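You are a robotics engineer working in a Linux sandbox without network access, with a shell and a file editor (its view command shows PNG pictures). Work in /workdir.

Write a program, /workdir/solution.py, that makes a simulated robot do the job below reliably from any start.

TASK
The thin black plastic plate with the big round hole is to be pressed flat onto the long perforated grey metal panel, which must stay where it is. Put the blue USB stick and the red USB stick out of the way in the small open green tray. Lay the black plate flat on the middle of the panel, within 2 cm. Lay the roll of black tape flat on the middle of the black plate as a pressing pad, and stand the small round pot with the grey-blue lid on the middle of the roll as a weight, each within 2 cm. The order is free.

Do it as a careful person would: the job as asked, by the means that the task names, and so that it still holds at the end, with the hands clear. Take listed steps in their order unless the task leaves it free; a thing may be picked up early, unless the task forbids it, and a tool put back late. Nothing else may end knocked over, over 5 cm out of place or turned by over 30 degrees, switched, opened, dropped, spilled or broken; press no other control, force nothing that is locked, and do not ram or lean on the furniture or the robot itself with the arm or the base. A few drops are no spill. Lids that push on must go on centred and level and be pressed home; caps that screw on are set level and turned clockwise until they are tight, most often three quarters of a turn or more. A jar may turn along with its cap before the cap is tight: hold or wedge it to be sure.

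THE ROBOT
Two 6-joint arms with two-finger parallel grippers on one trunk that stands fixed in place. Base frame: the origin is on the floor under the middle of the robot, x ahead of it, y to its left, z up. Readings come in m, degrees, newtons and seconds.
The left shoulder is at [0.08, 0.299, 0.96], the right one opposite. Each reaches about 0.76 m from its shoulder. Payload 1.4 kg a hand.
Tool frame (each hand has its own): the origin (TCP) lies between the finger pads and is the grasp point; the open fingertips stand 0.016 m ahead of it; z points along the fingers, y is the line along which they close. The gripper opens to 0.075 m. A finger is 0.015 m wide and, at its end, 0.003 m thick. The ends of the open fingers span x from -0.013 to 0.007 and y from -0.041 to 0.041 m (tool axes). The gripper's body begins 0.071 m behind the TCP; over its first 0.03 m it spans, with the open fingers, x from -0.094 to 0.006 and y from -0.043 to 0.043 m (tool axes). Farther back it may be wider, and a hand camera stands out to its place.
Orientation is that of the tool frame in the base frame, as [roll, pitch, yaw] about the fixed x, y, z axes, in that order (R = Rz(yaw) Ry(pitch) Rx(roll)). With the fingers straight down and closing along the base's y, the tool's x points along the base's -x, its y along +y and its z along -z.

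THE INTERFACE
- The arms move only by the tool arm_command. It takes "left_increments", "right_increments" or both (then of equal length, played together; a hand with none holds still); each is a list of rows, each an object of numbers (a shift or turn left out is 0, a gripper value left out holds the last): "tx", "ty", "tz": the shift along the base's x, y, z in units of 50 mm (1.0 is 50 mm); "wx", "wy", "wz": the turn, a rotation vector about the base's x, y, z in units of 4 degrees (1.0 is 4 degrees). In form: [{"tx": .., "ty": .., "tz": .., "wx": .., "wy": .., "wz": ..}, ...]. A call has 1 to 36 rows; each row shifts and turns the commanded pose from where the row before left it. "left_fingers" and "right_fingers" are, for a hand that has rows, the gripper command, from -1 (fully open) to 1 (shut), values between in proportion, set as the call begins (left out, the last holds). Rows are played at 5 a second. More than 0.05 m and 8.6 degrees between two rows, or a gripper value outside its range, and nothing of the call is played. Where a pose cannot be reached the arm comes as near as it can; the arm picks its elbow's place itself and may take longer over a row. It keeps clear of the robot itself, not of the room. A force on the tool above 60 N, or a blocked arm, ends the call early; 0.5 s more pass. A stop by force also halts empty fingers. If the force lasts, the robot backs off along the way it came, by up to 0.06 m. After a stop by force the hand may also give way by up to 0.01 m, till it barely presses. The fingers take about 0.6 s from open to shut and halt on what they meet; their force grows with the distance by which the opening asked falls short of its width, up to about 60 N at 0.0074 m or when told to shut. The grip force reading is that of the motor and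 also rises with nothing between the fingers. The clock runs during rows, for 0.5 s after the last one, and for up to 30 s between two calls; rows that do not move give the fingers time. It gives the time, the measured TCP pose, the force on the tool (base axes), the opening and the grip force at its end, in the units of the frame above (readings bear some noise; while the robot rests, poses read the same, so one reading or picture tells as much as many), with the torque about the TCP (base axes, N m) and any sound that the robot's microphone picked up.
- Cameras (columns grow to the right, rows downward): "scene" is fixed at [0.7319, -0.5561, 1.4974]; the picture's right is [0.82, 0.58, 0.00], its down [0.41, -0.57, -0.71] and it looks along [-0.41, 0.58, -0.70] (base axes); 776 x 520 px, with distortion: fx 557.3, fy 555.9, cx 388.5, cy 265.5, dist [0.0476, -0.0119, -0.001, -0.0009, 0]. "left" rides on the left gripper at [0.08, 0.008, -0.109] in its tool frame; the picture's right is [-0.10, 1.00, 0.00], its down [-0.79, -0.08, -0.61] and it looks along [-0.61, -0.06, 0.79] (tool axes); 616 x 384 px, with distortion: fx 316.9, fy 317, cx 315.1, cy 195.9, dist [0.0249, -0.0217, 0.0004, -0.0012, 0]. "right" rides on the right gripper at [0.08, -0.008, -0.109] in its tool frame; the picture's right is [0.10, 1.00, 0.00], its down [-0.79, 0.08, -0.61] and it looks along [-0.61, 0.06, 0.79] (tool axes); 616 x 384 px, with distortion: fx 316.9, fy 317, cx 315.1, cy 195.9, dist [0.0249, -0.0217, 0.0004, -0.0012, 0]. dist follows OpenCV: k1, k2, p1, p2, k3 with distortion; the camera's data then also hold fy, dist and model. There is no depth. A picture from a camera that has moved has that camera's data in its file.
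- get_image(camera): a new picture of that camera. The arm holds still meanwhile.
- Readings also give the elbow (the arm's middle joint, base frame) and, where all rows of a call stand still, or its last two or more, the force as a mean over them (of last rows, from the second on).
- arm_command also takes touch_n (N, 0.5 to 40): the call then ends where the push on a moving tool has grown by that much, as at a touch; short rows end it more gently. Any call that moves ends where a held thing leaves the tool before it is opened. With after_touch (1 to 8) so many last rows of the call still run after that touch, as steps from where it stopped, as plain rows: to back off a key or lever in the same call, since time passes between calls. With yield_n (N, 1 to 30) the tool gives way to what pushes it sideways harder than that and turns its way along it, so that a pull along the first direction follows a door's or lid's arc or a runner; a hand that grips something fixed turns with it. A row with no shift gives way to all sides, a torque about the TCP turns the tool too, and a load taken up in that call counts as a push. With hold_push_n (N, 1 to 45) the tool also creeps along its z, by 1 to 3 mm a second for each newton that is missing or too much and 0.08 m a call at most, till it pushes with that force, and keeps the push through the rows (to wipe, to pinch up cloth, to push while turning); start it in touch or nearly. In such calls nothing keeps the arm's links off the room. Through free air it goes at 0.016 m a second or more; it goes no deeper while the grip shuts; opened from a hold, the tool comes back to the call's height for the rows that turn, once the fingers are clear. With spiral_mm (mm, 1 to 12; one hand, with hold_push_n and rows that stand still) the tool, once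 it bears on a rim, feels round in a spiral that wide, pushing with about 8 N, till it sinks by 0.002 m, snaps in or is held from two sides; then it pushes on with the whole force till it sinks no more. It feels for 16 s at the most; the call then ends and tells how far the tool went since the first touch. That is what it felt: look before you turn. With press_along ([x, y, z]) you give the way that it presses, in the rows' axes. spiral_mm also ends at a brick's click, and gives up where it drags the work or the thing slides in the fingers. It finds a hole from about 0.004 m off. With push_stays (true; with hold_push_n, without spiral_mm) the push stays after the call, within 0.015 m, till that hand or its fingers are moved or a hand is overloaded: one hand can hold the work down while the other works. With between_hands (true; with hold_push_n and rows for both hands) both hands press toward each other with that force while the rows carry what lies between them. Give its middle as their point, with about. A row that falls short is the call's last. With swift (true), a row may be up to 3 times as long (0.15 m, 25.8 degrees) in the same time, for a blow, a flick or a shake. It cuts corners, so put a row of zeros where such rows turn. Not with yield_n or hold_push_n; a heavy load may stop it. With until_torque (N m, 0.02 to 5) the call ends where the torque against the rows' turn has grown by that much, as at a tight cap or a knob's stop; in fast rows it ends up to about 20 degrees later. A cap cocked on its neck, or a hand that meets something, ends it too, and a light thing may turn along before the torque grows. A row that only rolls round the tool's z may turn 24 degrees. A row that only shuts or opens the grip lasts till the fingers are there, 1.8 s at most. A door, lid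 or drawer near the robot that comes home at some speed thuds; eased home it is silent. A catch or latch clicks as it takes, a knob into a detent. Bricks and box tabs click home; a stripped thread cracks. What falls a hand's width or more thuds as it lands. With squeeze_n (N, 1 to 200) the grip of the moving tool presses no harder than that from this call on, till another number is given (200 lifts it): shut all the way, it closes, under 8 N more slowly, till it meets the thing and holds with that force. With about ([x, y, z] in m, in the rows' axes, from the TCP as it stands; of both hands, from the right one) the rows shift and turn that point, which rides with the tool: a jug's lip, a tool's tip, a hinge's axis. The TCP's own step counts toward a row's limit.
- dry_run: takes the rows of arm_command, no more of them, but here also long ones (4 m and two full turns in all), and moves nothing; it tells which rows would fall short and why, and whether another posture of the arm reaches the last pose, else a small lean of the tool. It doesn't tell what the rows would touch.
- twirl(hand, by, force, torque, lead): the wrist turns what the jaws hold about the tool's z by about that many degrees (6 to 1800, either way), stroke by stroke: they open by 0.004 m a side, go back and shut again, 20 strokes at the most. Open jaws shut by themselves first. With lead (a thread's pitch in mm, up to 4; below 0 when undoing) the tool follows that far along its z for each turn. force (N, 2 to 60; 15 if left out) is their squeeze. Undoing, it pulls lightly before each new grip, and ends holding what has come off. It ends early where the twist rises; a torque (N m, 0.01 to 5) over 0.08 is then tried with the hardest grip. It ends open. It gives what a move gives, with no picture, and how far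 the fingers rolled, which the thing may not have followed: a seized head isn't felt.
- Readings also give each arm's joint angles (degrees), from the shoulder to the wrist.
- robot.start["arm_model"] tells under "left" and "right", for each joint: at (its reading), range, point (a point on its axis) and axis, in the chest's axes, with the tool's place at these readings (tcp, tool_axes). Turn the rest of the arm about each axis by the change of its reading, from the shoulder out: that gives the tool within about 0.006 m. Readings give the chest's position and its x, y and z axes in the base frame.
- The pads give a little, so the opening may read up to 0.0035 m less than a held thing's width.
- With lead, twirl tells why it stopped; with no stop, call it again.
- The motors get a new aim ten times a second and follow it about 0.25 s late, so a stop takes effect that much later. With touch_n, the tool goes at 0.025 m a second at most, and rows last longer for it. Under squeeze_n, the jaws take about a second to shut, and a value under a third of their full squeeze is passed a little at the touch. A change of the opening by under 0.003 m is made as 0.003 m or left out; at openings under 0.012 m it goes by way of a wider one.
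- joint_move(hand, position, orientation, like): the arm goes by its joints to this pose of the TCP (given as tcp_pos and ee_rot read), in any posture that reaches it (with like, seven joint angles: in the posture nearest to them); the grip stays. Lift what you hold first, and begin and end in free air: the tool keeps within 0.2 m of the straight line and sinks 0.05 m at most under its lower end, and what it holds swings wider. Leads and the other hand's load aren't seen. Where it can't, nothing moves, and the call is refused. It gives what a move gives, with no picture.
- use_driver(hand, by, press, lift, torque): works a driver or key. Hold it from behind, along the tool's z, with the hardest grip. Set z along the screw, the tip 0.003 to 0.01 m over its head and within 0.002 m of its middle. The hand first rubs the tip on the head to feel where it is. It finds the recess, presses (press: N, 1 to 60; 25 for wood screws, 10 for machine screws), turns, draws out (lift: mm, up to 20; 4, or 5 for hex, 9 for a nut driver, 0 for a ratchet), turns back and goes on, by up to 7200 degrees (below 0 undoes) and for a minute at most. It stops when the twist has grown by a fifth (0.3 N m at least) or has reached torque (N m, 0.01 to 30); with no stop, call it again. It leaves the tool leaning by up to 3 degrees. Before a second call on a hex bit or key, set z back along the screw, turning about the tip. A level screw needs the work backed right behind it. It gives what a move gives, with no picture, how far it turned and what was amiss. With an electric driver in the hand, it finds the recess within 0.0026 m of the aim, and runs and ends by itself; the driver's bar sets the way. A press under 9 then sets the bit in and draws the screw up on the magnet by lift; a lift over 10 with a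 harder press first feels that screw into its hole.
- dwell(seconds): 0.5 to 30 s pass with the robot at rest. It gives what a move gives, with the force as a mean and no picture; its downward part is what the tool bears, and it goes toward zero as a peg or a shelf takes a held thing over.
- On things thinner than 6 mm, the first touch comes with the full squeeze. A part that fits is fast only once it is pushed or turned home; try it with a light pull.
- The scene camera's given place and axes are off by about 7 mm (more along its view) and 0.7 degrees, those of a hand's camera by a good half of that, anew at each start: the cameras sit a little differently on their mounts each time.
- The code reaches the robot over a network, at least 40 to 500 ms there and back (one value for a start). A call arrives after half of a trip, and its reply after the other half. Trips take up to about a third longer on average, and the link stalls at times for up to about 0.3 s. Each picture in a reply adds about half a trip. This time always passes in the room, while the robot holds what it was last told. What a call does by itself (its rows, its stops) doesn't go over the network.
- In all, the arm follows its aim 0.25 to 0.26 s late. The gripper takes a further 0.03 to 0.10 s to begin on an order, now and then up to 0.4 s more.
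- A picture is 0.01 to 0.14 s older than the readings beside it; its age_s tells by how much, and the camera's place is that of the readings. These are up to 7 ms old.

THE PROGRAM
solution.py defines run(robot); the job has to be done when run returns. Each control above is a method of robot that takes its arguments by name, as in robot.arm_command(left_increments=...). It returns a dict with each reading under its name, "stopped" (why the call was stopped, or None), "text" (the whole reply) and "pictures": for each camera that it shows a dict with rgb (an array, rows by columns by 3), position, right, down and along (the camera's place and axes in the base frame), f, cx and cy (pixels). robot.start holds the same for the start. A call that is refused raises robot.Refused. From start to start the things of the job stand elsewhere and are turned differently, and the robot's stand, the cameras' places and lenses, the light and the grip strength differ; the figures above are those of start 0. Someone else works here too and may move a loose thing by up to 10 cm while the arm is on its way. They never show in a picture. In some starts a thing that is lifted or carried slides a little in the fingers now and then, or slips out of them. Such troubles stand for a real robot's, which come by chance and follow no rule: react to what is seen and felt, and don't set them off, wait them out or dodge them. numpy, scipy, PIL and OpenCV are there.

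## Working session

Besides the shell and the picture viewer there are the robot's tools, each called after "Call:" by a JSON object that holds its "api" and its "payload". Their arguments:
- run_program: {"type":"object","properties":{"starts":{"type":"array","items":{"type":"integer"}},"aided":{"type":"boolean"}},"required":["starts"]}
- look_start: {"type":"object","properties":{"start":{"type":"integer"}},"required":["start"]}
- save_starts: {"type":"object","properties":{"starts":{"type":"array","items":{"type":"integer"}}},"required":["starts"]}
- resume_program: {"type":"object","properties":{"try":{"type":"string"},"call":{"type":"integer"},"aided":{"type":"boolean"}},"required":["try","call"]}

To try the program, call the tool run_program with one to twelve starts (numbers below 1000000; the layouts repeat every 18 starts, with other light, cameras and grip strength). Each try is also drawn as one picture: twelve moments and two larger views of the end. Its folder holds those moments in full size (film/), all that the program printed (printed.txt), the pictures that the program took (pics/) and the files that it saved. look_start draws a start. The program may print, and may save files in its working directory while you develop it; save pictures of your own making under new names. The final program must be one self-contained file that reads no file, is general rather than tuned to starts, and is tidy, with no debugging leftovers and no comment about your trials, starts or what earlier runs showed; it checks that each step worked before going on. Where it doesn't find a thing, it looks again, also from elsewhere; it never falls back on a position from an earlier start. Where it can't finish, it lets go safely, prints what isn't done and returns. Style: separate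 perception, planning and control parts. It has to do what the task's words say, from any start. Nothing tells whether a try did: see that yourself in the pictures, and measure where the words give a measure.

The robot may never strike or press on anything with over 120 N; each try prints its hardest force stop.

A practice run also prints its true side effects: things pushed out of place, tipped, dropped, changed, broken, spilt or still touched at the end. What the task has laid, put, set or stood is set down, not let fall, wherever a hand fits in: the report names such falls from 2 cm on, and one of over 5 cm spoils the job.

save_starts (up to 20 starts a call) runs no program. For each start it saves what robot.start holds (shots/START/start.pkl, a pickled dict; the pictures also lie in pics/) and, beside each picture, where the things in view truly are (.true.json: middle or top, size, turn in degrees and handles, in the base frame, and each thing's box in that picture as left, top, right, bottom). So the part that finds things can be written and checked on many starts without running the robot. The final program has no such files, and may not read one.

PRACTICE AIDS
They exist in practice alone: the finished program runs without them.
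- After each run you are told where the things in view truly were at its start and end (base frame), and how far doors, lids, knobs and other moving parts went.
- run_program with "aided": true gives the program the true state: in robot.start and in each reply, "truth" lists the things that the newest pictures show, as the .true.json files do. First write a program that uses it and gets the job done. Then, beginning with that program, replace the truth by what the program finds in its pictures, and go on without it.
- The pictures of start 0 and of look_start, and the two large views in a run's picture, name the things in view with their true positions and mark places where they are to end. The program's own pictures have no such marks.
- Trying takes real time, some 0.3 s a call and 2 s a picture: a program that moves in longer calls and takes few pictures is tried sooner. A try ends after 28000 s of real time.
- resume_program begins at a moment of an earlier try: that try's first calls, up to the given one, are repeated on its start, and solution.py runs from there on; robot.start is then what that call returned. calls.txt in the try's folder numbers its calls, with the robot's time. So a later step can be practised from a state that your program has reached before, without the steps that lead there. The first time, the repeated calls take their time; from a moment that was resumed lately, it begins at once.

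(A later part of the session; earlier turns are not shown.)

View /tmp/m0.png

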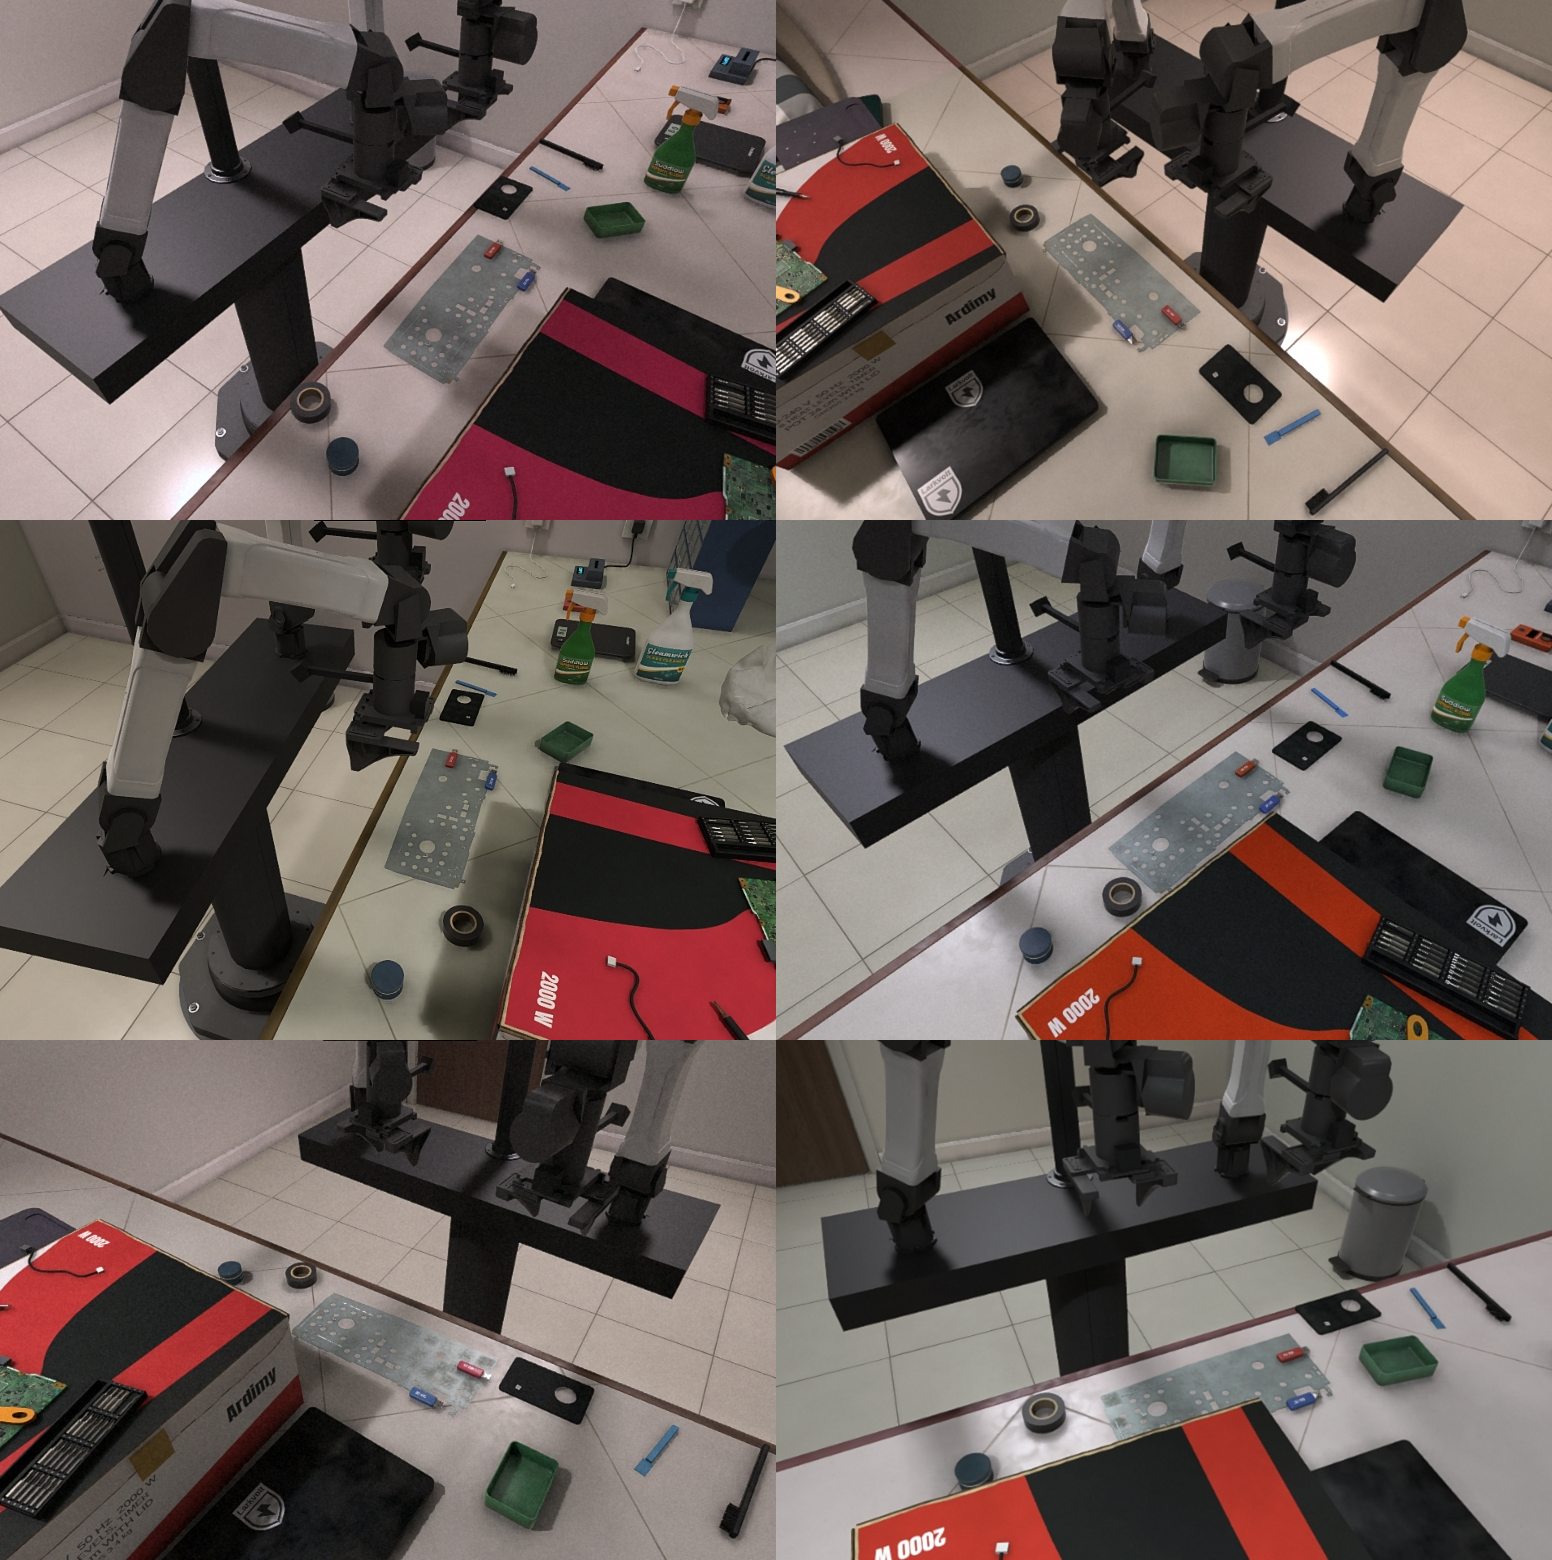

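View /tmp/m1.png

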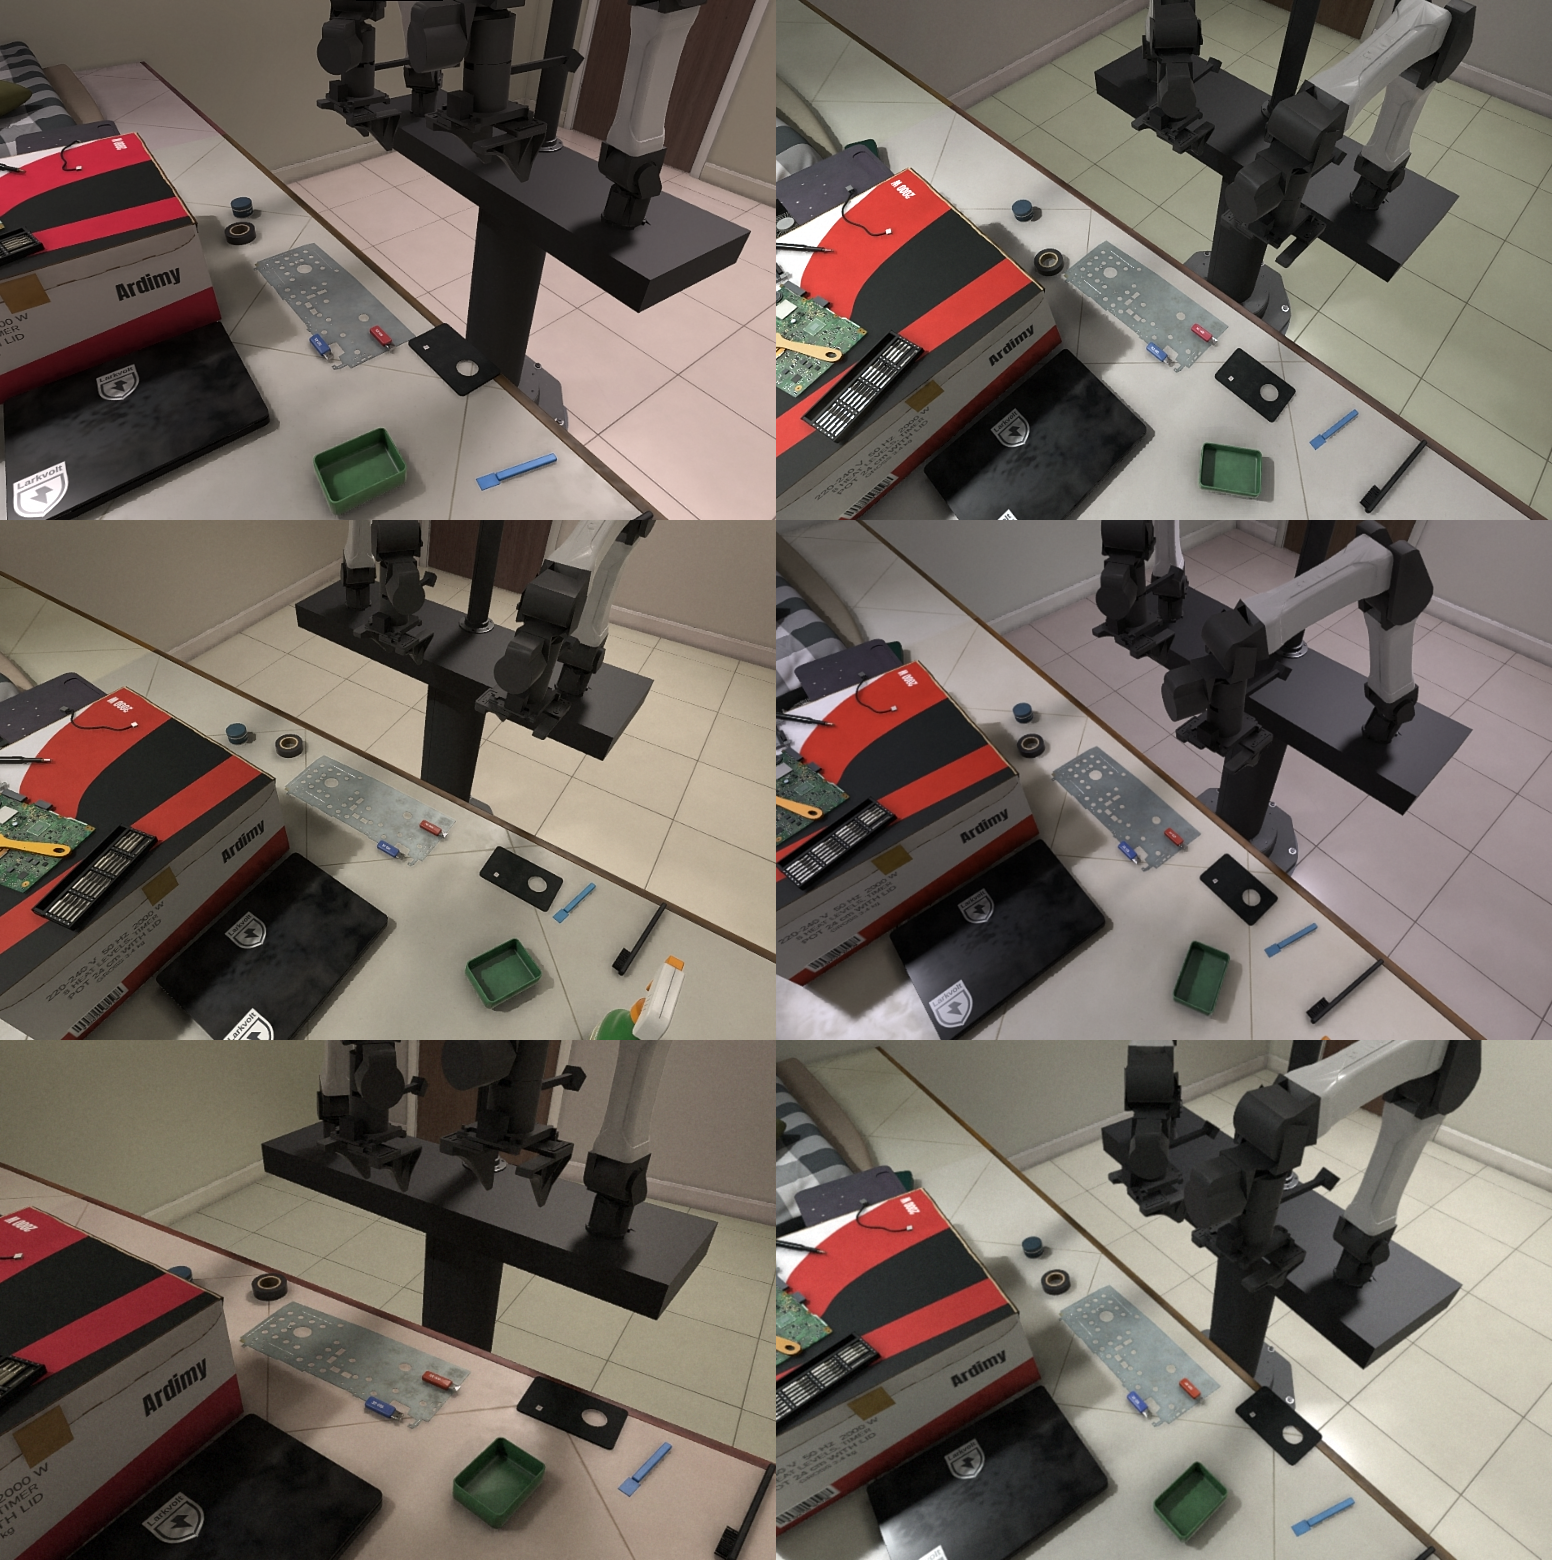

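View /tmp/m2.png

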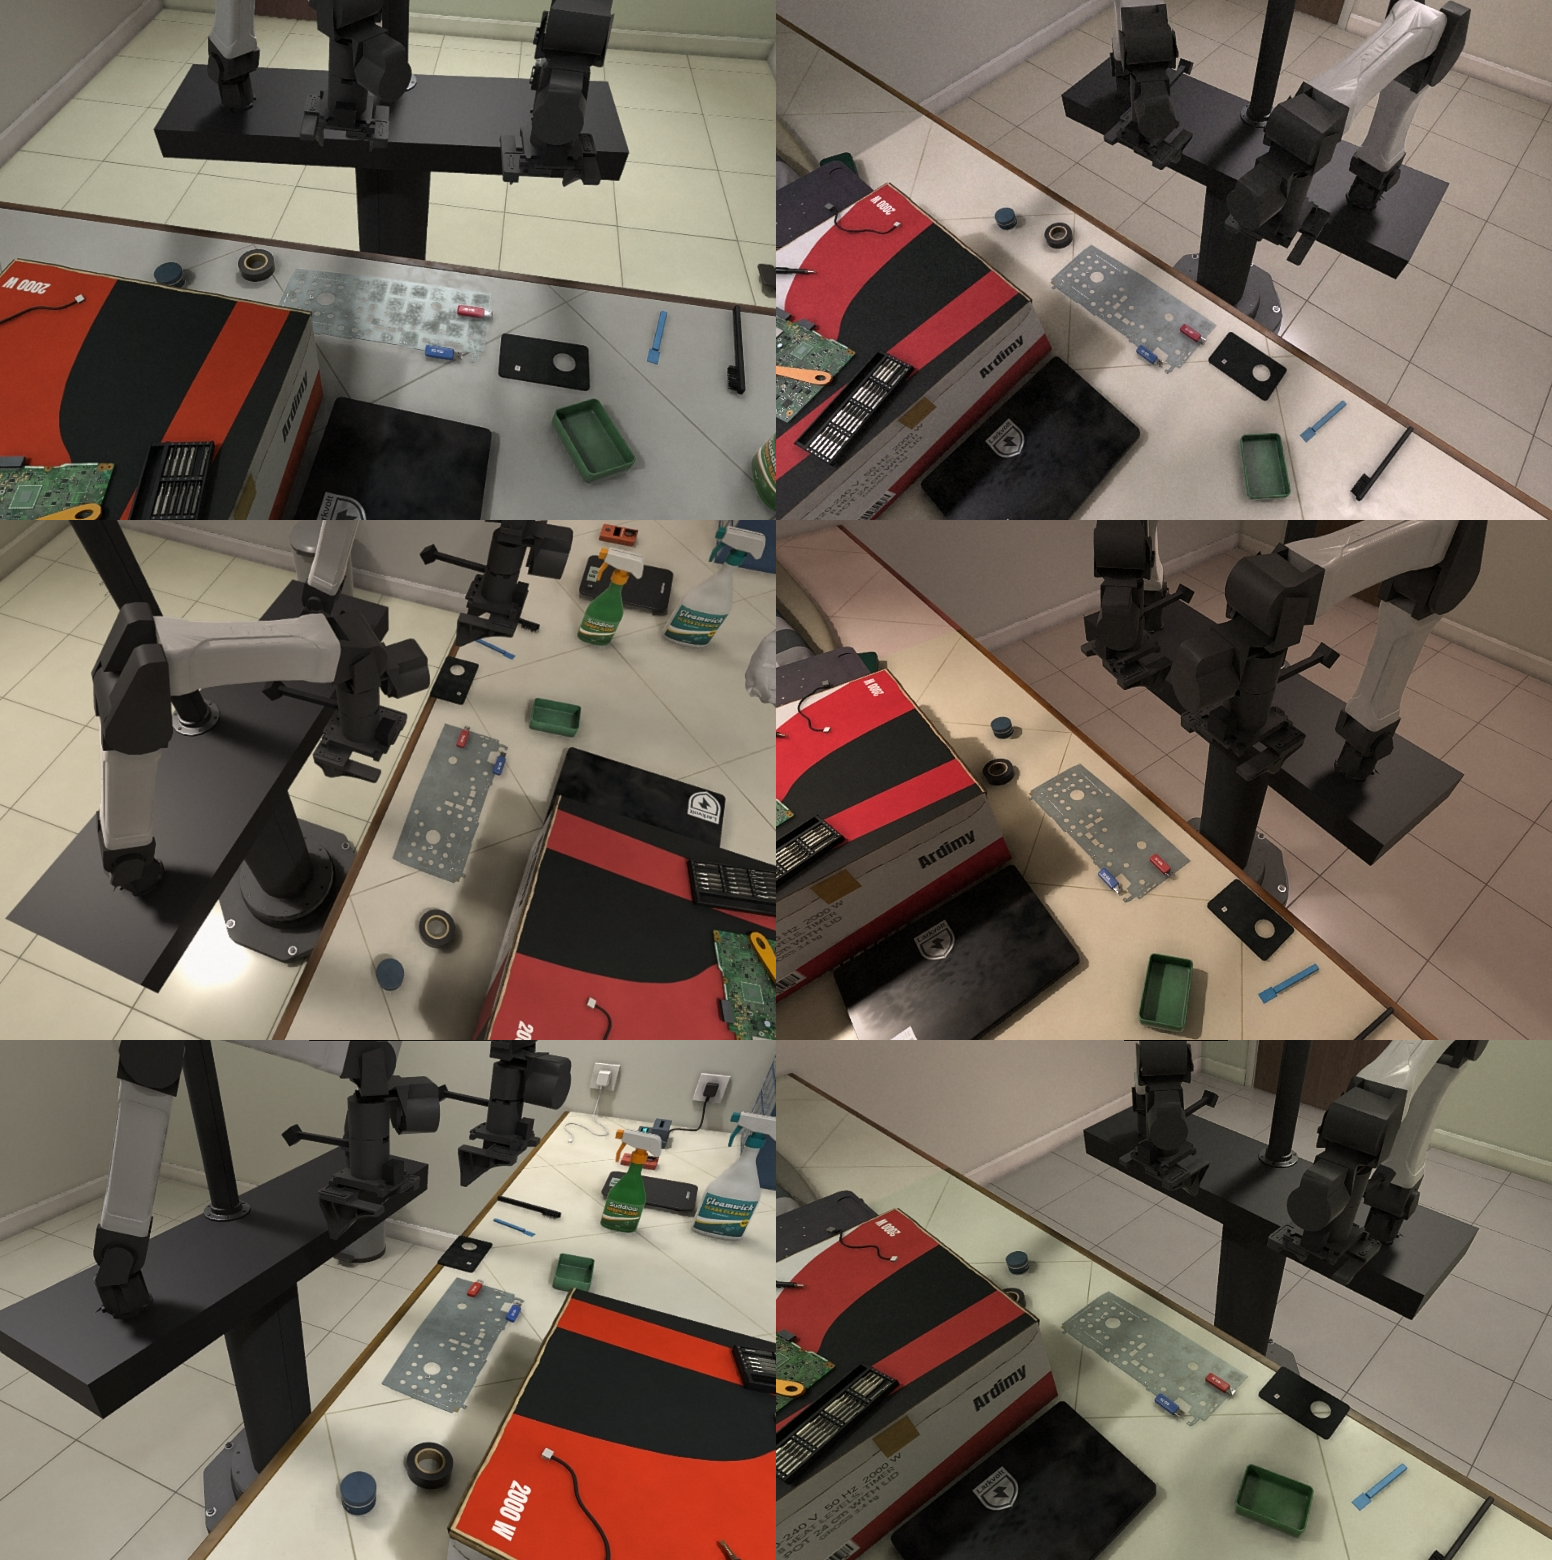

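```bash
cd /workdir; python3 -c "
import cv2,numpy as np
ims=[np.hstack([cv2.imread(f'/workdir/shots/{s}/pics/000_{c}.png') for c in ('right','left')]) for s in (0,3,7,12)]
cv2.imwrite('/tmp/h0.png',np.vstack(ims))
a=cv2.imread('shots/12/pics/000_scene.png')[0:200,260:660]
b=cv2.imread('shots/16/pics/000_scene.png')[0:200,230:630]
cv2.imwrite('/tmp/g.png',cv2.resize(np.clip(np.vstack([a,b]).astype(float)*2.2,0,255).astype('uint8'),None,fx=3,fy=3,interpolation=cv2.INTER_CUBIC))
"
```

```text
(no output)
```

View /tmp/h0.png

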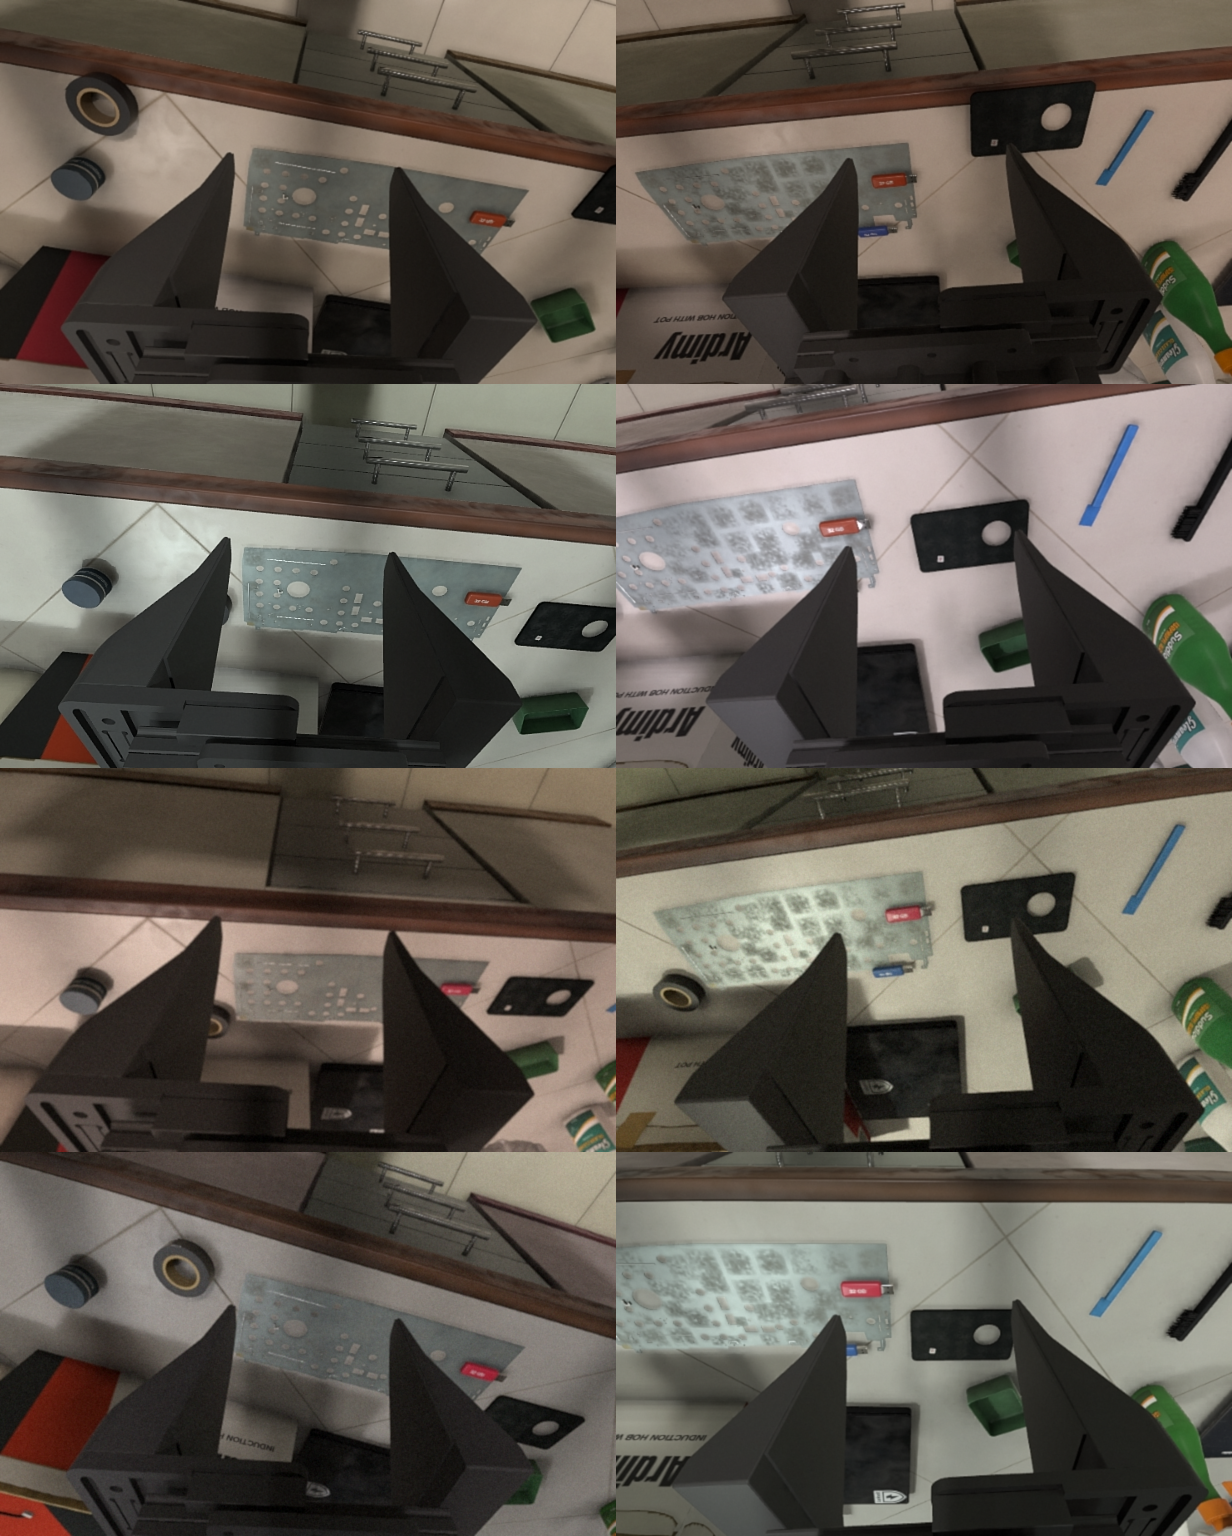

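View /tmp/g.png

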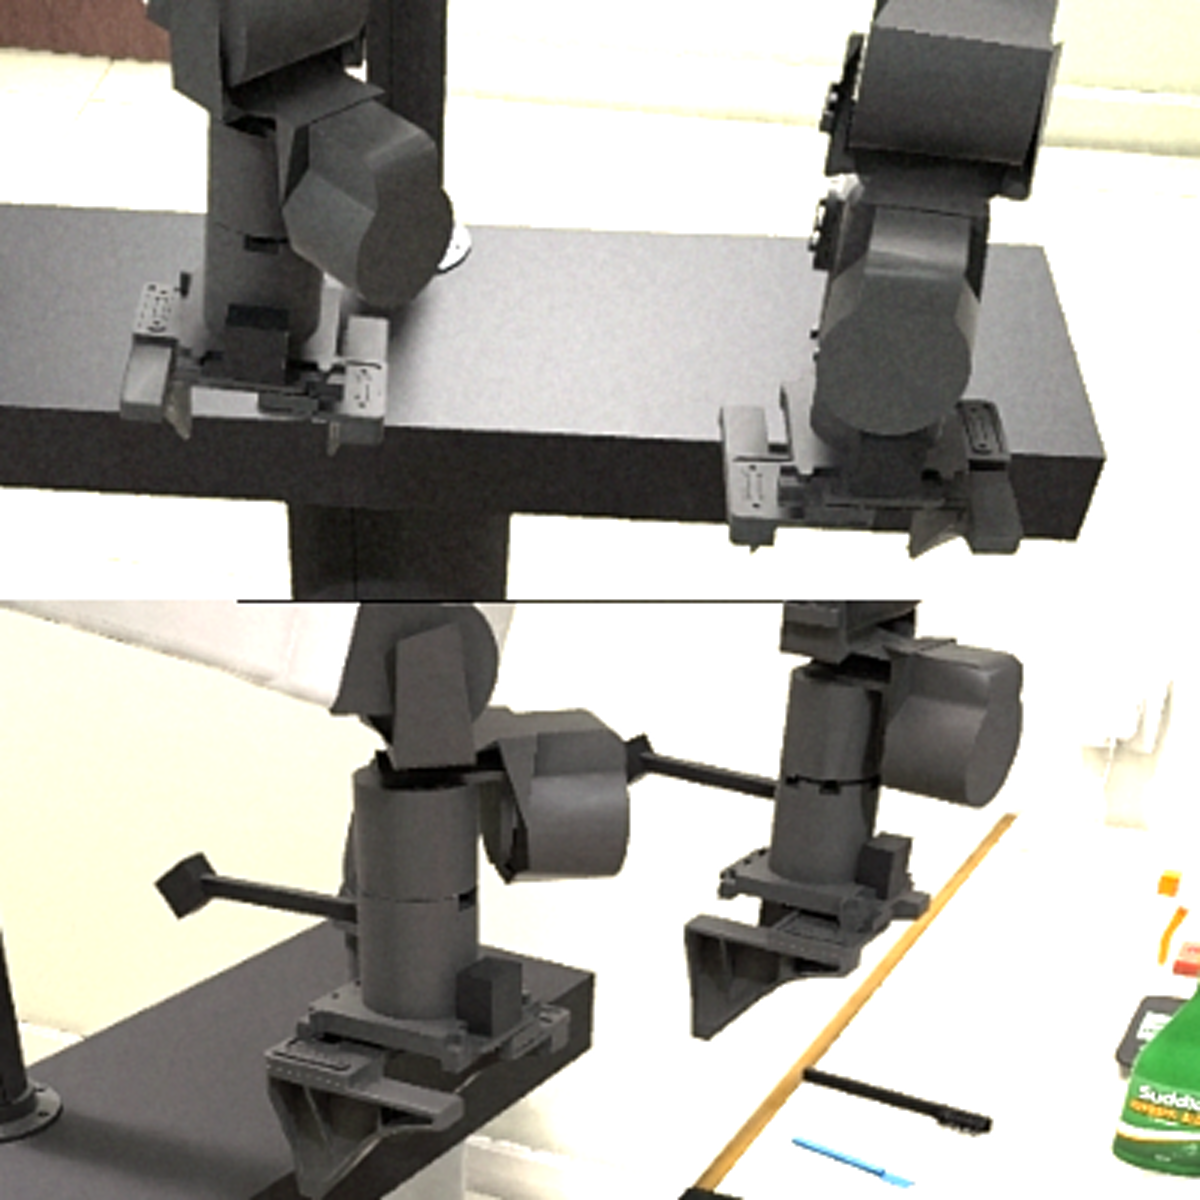

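```bash
mkdir -p /workdir/dev; cd /workdir; cat > solution.py <<'EOF'
import numpy as np, pickle, os, time
from scipy.spatial.transform import Rotation as Rot
LOG=[]
def pose(r,h): return np.array(r[h+'_tcp_pos']),Rot.from_euler('xyz',r[h+'_ee_rot'],degrees=True)
def ori(yaw,tilt=0,roll=0):
    return Rot.from_euler('z',yaw,degrees=True)*Rot.from_euler('y',-tilt,degrees=True)*Rot.from_euler('x',roll,degrees=True)*Rot.from_matrix(np.diag([-1.,1,-1]))
def run(robot):
    print(os.getcwd(), os.listdir('.'))
    cmd={h:pose(robot.start,h) for h in ('left','right')}
    def go(h,p,R,f=None,**kw):
        p0,R0=cmd[h]; d=np.array(p)-p0; w=(R*R0.inv()).as_rotvec(degrees=True)
        n=int(max(1,np.ceil(np.linalg.norm(d)/0.025),np.ceil(np.linalg.norm(w)/6)))
        row=dict(zip(('tx','ty','tz','wx','wy','wz'),map(float,np.r_[d/n/0.05,w/n/4])))
        a={h+'_increments':[row]*n}
        if f is not None: a[h+'_fingers']=f
        r=robot.arm_command(**a,**kw); cmd[h]=(np.array(p),R)
        q,Q=pose(r,h)
        print(h,'t',r['clock'],'err',np.round((q-p)*1000,1),np.round((Q*R.inv()).as_rotvec(degrees=True),1),r[h+'_ft_force'],r[h+'_joint angles'],r['stopped'],list(r.get('pictures',{})))
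        LOG.append(('move',h,np.array(p),R.as_matrix(),r))
        return r
    def look(c):
        r=robot.get_image(camera=c); LOG.append(('img',c,r)); return r
    first=True
    for h,s in (('left',1),('right',-1)):
        for p,R,f in [((0.40,s*0.32,1.0),ori(0),-1),((0.40,s*0.2,1.0),ori(-s*10),1),((0.38,0.05+s*0.06,0.95),ori(-s*20),1),
                    ((0.42,0.05+s*0.06,0.85),ori(0),1),((0.42,0.05+s*0.06,0.85),ori(-s*30,20),1),((0.43,0.05+s*0.06,0.80),ori(-s*30,25),-1),((0.42,0.05+s*0.06,0.85),ori(0),-1),
                    ((0.40,0.05+s*0.14,0.88),ori(-s*80),-1),((0.38,0.05+s*0.06,0.95),ori(-s*20),-1),((0.30,s*0.33,1.0),ori(0),-1)]:
            if h=='left' and first:
                go('right',(0.3,-0.33,1.0),ori(0))
            r=go(h,p,R,f)
            if first: print(r['text']); print(r.keys())
            r=look(h)
            if first: print(r['text']); print(r.keys())
            first=False
            q,Q=pose(r,h); print('    after',r['clock'],np.round((q-p)*1000,1))
    look('scene')
    pickle.dump((robot.start,LOG),open('log.pkl','wb'))
EOF
```

```text
(no output)
```

Call:
{"api": "run_program", "payload": {"starts": [0], "aided": true}}

```text
start 0: the program crashed; ended at 6 s after 3 calls; force stops 0; side effects: none; picture: runs/002_start0/film.png
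truly, at the start (base frame, m): usb stick middle [0.517, 0.194, 0.728], turned 90.0 degrees; green sorting tray top [0.589, 0.445, 0.723], turned -133.0 degrees; usb stick middle [0.426, 0.234, 0.728], turned 90.0 degrees; black fan cover middle [0.362, 0.401, 0.723], turned 90.0 degrees; keyboard backing plate middle [0.45, 0.083, 0.722], turned 90.0 degrees; insulating tape middle [0.359, -0.243, 0.731], turned -26.0 degrees; thermal paste pot middle [0.458, -0.286, 0.734], turned 90.0 degrees; broken white clip middle [0.444, -0.041, 0.725], turned 100.0 degrees; paste spreader middle [0.415, 0.524, 0.724], turned 165.0 degrees; paste pot lid middle [0.458, -0.286, 0.748], turned 90.0 degrees; green sorting tray middle [0.589, 0.445, 0.736], turned -133.0 degrees; black brush middle [0.416, 0.634, 0.728], turned 172.0 degrees
truly, at the end (base frame, m): usb stick middle [0.517, 0.194, 0.728], turned 90.0 degrees; green sorting tray top [0.589, 0.445, 0.723], turned -133.0 degrees; usb stick middle [0.426, 0.234, 0.728], turned 90.0 degrees; black fan cover middle [0.362, 0.401, 0.723], turned 90.0 degrees; keyboard backing plate middle [0.45, 0.083, 0.722], turned 90.0 degrees; insulating tape middle [0.359, -0.243, 0.731], turned -26.0 degrees; thermal paste pot middle [0.458, -0.286, 0.734], turned 90.0 degrees; paste pot lid middle [0.458, -0.286, 0.748], turned 90.0 degrees; paste spreader middle [0.415, 0.524, 0.724], turned 165.0 degrees; green sorting tray middle [0.589, 0.445, 0.736], turned -133.0 degrees; white connector middle [0.675, -0.261, 0.919], turned 131.0 degrees; alcohol spray trigger middle [0.594, 0.644, 0.902], turned to -0.0 degrees (shut 0.0, open 20.0); black brush middle [0.416, 0.634, 0.728], turned 172.0 degrees; power jack lead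 middle [0.712, -0.344, 0.917]; broken white clip middle [0.444, -0.041, 0.725], turned 100.0 degrees; alcohol spray middle [0.624, 0.644, 0.834], turned 0.0 degrees
truly, parts that move: alcohol spray trigger turns from 0 (shut) to 20 (open) degrees: -0 at the start, -0 to -0 on the way, -0 at the end
/workdir/runs/002_start0 ['.link', 'solution.py', 'printed.txt', 'pics']
right t 3.3 err [-0.6  1.4  0.1] [-0.6 -0.2 -0.1] [-0.6, 0.8, -0.3] [-5.5, 2.6, 0.0, 97.3, 79.8, 90.6, -5.4] None []
left t 5.3 err [-0.3 -0.9  1.5] [ 0.5 -0.1  0.3] [-8.5, -0.8, -4.3] [-2.7, 26.0, 0.0, 67.6, 86.3, 90.5, -2.4] None []
clock: 5.3
left_tcp_pos: [0.3997, 0.3191, 1.0015]
left_ee_rot: [179.5, 0.1, -179.7]
left_ft_force: [-8.5, -0.8, -4.3]
left_ft_torque: [0.05, -0.08, 0.06]
left_opening: 0.0749
left_grip_force: 0.0
left_joint angles: [-2.7, 26.0, 0.0, 67.6, 86.3, 90.5, -2.4]
left_elbow: [0.1951, 0.3059, 1.197]
right_tcp_pos: [0.2994, -0.3287, 1.0001]
right_ee_rot: [-179.4, 0.2, 179.9]
right_ft_force: [-2.3, 0.8, -1.4]
right_ft_torque: [-0.05, -0.08, -0.05]
right_opening: 0.0749
right_grip_force: 0.1
right_joint angles: [-5.5, 2.6, 0.0, 97.3, 79.8, 90.6, -5.4]
right_elbow: [0.0921, -0.3031, 1.2239]
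left joints allow a turn about the tool's z of: [120.0, -120.0]
chest position: [-0.0002, -0.0001, 0.9601]
chest axes: [[1.0, 0.0, 0.0], [0.0, 1.0, 0.0], [0.0, 0.0, 1.0]]
dict_keys(['stopped', 'text', 'clock', 'left_tcp_pos', 'left_ee_rot', 'left_ft_force', 'left_ft_torque', 'left_opening', 'left_grip_force', 'left_joint angles', 'left_elbow', 'right_tcp_pos', 'right_ee_rot', 'right_ft_force', 'right_ft_torque', 'right_opening', 'right_grip_force', 'right_joint angles', 'right_elbow', "left joints allow a turn about the tool's z of", 'chest position', 'chest axes', 'truth', 'pictures'])
taken
dict_keys(['stopped', 'text', 'taken', 'truth', 'pictures'])
Traceback (most recent call last):
  File "solution.py", line 35, in run
    q,Q=pose(r,h); print('    after',r['clock'],np.round((q-p)*1000,1))
        ~~~~^^^^^
  File "solution.py", line 4, in pose
    def pose(r,h): return np.array(r[h+'_tcp_pos']),Rot.from_euler('xyz',r[h+'_ee_rot'],degrees=True)
                                   ~^^^^^^^^^^^^^^
KeyError: 'left_tcp_pos'
```

```bash
cd /workdir; python3 - <<'EOF'
s=open('solution.py').read()
s=s.replace("            q,Q=pose(r,h); print('    after',r['clock'],np.round((q-p)*1000,1))\n","")
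s=s.replace("            if first: print(r['text']); print(r.keys())\n","")
open('solution.py','w').write(s)
EOF
```

```text
(no output)
```

Call:
{"api": "run_program", "payload": {"starts": [0], "aided": true}}

```text
start 0: the program ran to its end; ended at 62 s after 42 calls; force stops 0; side effects: none; picture: runs/003_start0/film.png
truly, at the start (base frame, m): usb stick middle [0.517, 0.194, 0.728], turned 90.0 degrees; green sorting tray top [0.589, 0.445, 0.723], turned -133.0 degrees; usb stick middle [0.426, 0.234, 0.728], turned 90.0 degrees; black fan cover middle [0.362, 0.401, 0.723], turned 90.0 degrees; keyboard backing plate middle [0.45, 0.083, 0.722], turned 90.0 degrees; insulating tape middle [0.359, -0.243, 0.731], turned -26.0 degrees; thermal paste pot middle [0.458, -0.286, 0.734], turned 90.0 degrees; broken white clip middle [0.444, -0.041, 0.725], turned 100.0 degrees; paste spreader middle [0.415, 0.524, 0.724], turned 165.0 degrees; paste pot lid middle [0.458, -0.286, 0.748], turned 90.0 degrees; green sorting tray middle [0.589, 0.445, 0.736], turned -133.0 degrees; black brush middle [0.416, 0.634, 0.728], turned 172.0 degrees
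truly, at the end (base frame, m): usb stick middle [0.517, 0.194, 0.728], turned 90.0 degrees; green sorting tray top [0.589, 0.445, 0.723], turned -133.0 degrees; usb stick middle [0.426, 0.234, 0.728], turned 90.0 degrees; black fan cover middle [0.362, 0.401, 0.723], turned 90.0 degrees; keyboard backing plate middle [0.45, 0.083, 0.722], turned 90.0 degrees; insulating tape middle [0.359, -0.243, 0.731], turned -26.0 degrees; thermal paste pot middle [0.458, -0.286, 0.734], turned 90.0 degrees; paste pot lid middle [0.458, -0.286, 0.748], turned 90.0 degrees; paste spreader middle [0.415, 0.524, 0.724], turned 165.0 degrees; white connector middle [0.675, -0.261, 0.919], turned 131.0 degrees; green sorting tray middle [0.589, 0.445, 0.736], turned -133.0 degrees; power jack lead middle [0.712, -0.344, 0.917]; black brush middle [0.416, 0.634, 0.728], turned 172.0 degrees; alcohol spray trigger middle [0.594, 0.644, 0.902], turned to -0.0 degrees (shut 0.0, open 20.0); broken white clip middle [0.444, -0.041, 0.725], turned 100.0 degrees
truly, parts that move: alcohol spray trigger turns from 0 (shut) to 20 (open) degrees: -0 at the start, -0 to -0 on the way, -0 at the end; top middle drawer unit drawer slides from 0 (shut) to 455 (open) mm: 0 at the start, 0 to 0 on the way, 0 at the end; laptop lid turns from 0 (shut) to 125 (open) degrees: -0 at the start, -0 to -0 on the way, -0 at the end
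xt', 'pics']
right t 3.3 err [-0.8  1.2 -0.3] [-0.7 -0.4 -0.1] [-2.5, 0.9, -1.7] [-5.4, 2.4, 0.0, 97.6, 79.6, 90.6, -5.4] None []
left t 5.3 err [-0.3 -0.9  1.5] [ 0.5 -0.1  0.3] [-8.5, -0.8, -4.3] [-2.7, 26.0, 0.0, 67.6, 86.3, 90.5, -2.4] None []
left t 7.8 err [-0.4  3.   0.6] [ 0.2 -0.2  0.1] [-9.5, 3.3, -5.3] [15.4, 29.3, 0.0, 62.9, 87.7, 90.2, 5.4] None []
left t 10.1 err [1.6 1.6 4.5] [-0.3 -0.6 -0.1] [-2.4, 1.9, 1.0] [29.3, 32.4, 0.0, 68.6, 78.3, 90.0, 9.1] None []
left t 12.5 err [0.7 0.2 5.5] [-0.3 -0.7 -0.6] [1.5, -1.6, 2.7] [25.2, 42.6, 0.0, 74.5, 62.2, 90.0, 24.6] None []
left t 15.2 err [ 0.9  1.2 -3.1] [0.5 0.4 0.6] [6.6, -4.1, 0.3] [27.7, 27.2, 0.0, 101.7, 31.7, 89.6, -1.8] None []
left t 17.3 err [ 1.2 -0.9  5.6] [-0.1 -0.3 -0.1] [2.5, -2.9, 2.0] [27.0, 29.6, 0.0, 110.1, 15.0, 88.7, -2.8] None []
left t 20.3 err [-0.1  0.4  2.7] [ 0.2 -0.5 -0.7] [-9.2, 3.4, -0.4] [25.4, 42.9, 0.0, 74.7, 62.0, 90.4, 24.7] None []
left t 24.5 err [ 1.7 -0.3 -4.1] [0.3 0.6 0.2] [3.9, -3.6, 0.0] [23.7, 28.1, 0.0, 93.5, 59.0, 90.0, -56.1] None []
left t 27.8 err [ 0.8  2.  -1. ] [-0.3 -0.4 -0.1] [-4.9, 3.4, -2.8] [29.3, 32.2, 0.0, 70.1, 77.1, 90.0, 9.2] None []
left t 31.3 err [ 4.6  0.2 -1.8] [ 0.3 -0.3  0.1] [1.6, -2.0, 1.3] [-5.8, 3.7, 0.0, 96.5, 79.4, 90.2, -5.7] None []
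right t 33.7 err [ 0.1 -2.6  1.4] [-0.6 -0.5  0.1] [-7.3, -1.0, -3.6] [-3.1, 25.6, 0.0, 68.1, 85.7, 90.6, -3.2] None []
right t 36.1 err [ 2.9 -1.  -0.5] [ 0.1 -0.8  0.3] [-5.7, -1.5, -3.2] [15.5, 29.5, 0.0, 62.7, 87.0, 90.1, 5.2] None []
right t 39.2 err [  8.9 -21.3   6.4] [ 1.8 -2.  -1.2] [-4.0, -3.1, -2.2] [37.3, 45.4, 0.0, 46.2, 85.7, 89.8, 18.5] None []
right t 41.6 err [  1.5 -24.   10.1] [ 0.6 -0.7 -0.4] [4.7, 3.6, 2.0] [33.2, 52.5, 0.0, 55.9, 70.7, 89.9, 33.7] None []
right t 44.2 err [  1.4 -28.4   0.8] [ 0.4  0.7 -2. ] [4.6, 3.2, -0.1] [35.9, 34.6, 0.0, 89.0, 37.0, 92.1, 7.7] None []
right t 46.2 err [  3.3 -23.8  11.2] [ 1.3 -0.5 -1. ] [-1.4, 0.7, 2.4] [35.7, 35.8, 0.0, 98.3, 19.8, 92.2, 6.4] None []
right t 48.9 err [  0.7 -26.    7.5] [ 0.2 -0.7 -0.6] [-9.6, -5.6, -1.2] [33.1, 52.3, 0.0, 56.8, 70.2, 90.2, 33.7] None []
right t 53.0 err [  0.6 -25.5  -0.7] [-0.4  0.8 -1.6] [0.6, 0.5, -0.3] [33.0, 35.8, 0.0, 80.6, 64.5, 89.8, -45.4] None []
right t 56.3 err [  5.1 -25.2   6. ] [ 1.4 -1.3 -1.2] [-7.0, -6.9, -3.8] [37.1, 44.7, 0.0, 47.7, 85.8, 89.7, 18.3] None []
right t 60.7 err [  1.6 -27.    2.4] [-0.2  0.  -1.5] [4.5, 0.7, 1.9] [-11.4, 4.4, 0.0, 95.0, 80.6, 90.2, -9.9] None []
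```

```bash
cd /workdir; ls runs/003_start0 runs/003_start0/pics | head -80 | tr '\n' ' '; head -12 runs/003_start0/calls.txt | cut -c1-250; python3 -c "
import cv2,numpy as np,glob
f=sorted(glob.glob('runs/003_start0/pics/*left.png'))[1:]
ims=[cv2.imread(x) for x in f[:9]]
cv2.imwrite('/tmp/a.png',np.vstack([np.hstack(ims[i*3:i*3+3]) for i in range(3)]))
"
```

```text
runs/003_start0: calls.txt film film.png log.pkl pics printed.txt solution.py  runs/003_start0/pics: 000_left.json 000_left.png 000_right.json 000_right.png 000_scene.json 000_scene.png 004_left.json 004_left.png 006_left.json 006_left.png 008_left.json 008_left.png 011_left.json 011_left.png 013_left.json 013_left.png 016_left.json 016_left.png 018_left.json 018_left.png 021_left.json 021_left.png 024_left.json 024_left.png 026_left.json 026_left.png 029_right.json 029_right.png 031_right.json 031_right.png 034_right.json 034_right.png 036_right.json 036_right.png 039_right.json 039_right.png 041_right.json 041_right.png 043_right.json 043_right.png 046_right.json 046_right.png 048_right.json 048_right.png 051_right.json 051_right.png 052_scene.json 052_scene.png 1 3.3 s arm_command
2 5.3 s arm_command
3 5.7 s get_image
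4 7.8 s arm_command
5 8.1 s get_image
6 10.1 s arm_command
7 10.4 s get_image
8 12.5 s arm_command
9 12.9 s get_image
10 15.2 s arm_command
11 15.5 s get_image
12 17.3 s arm_command
```

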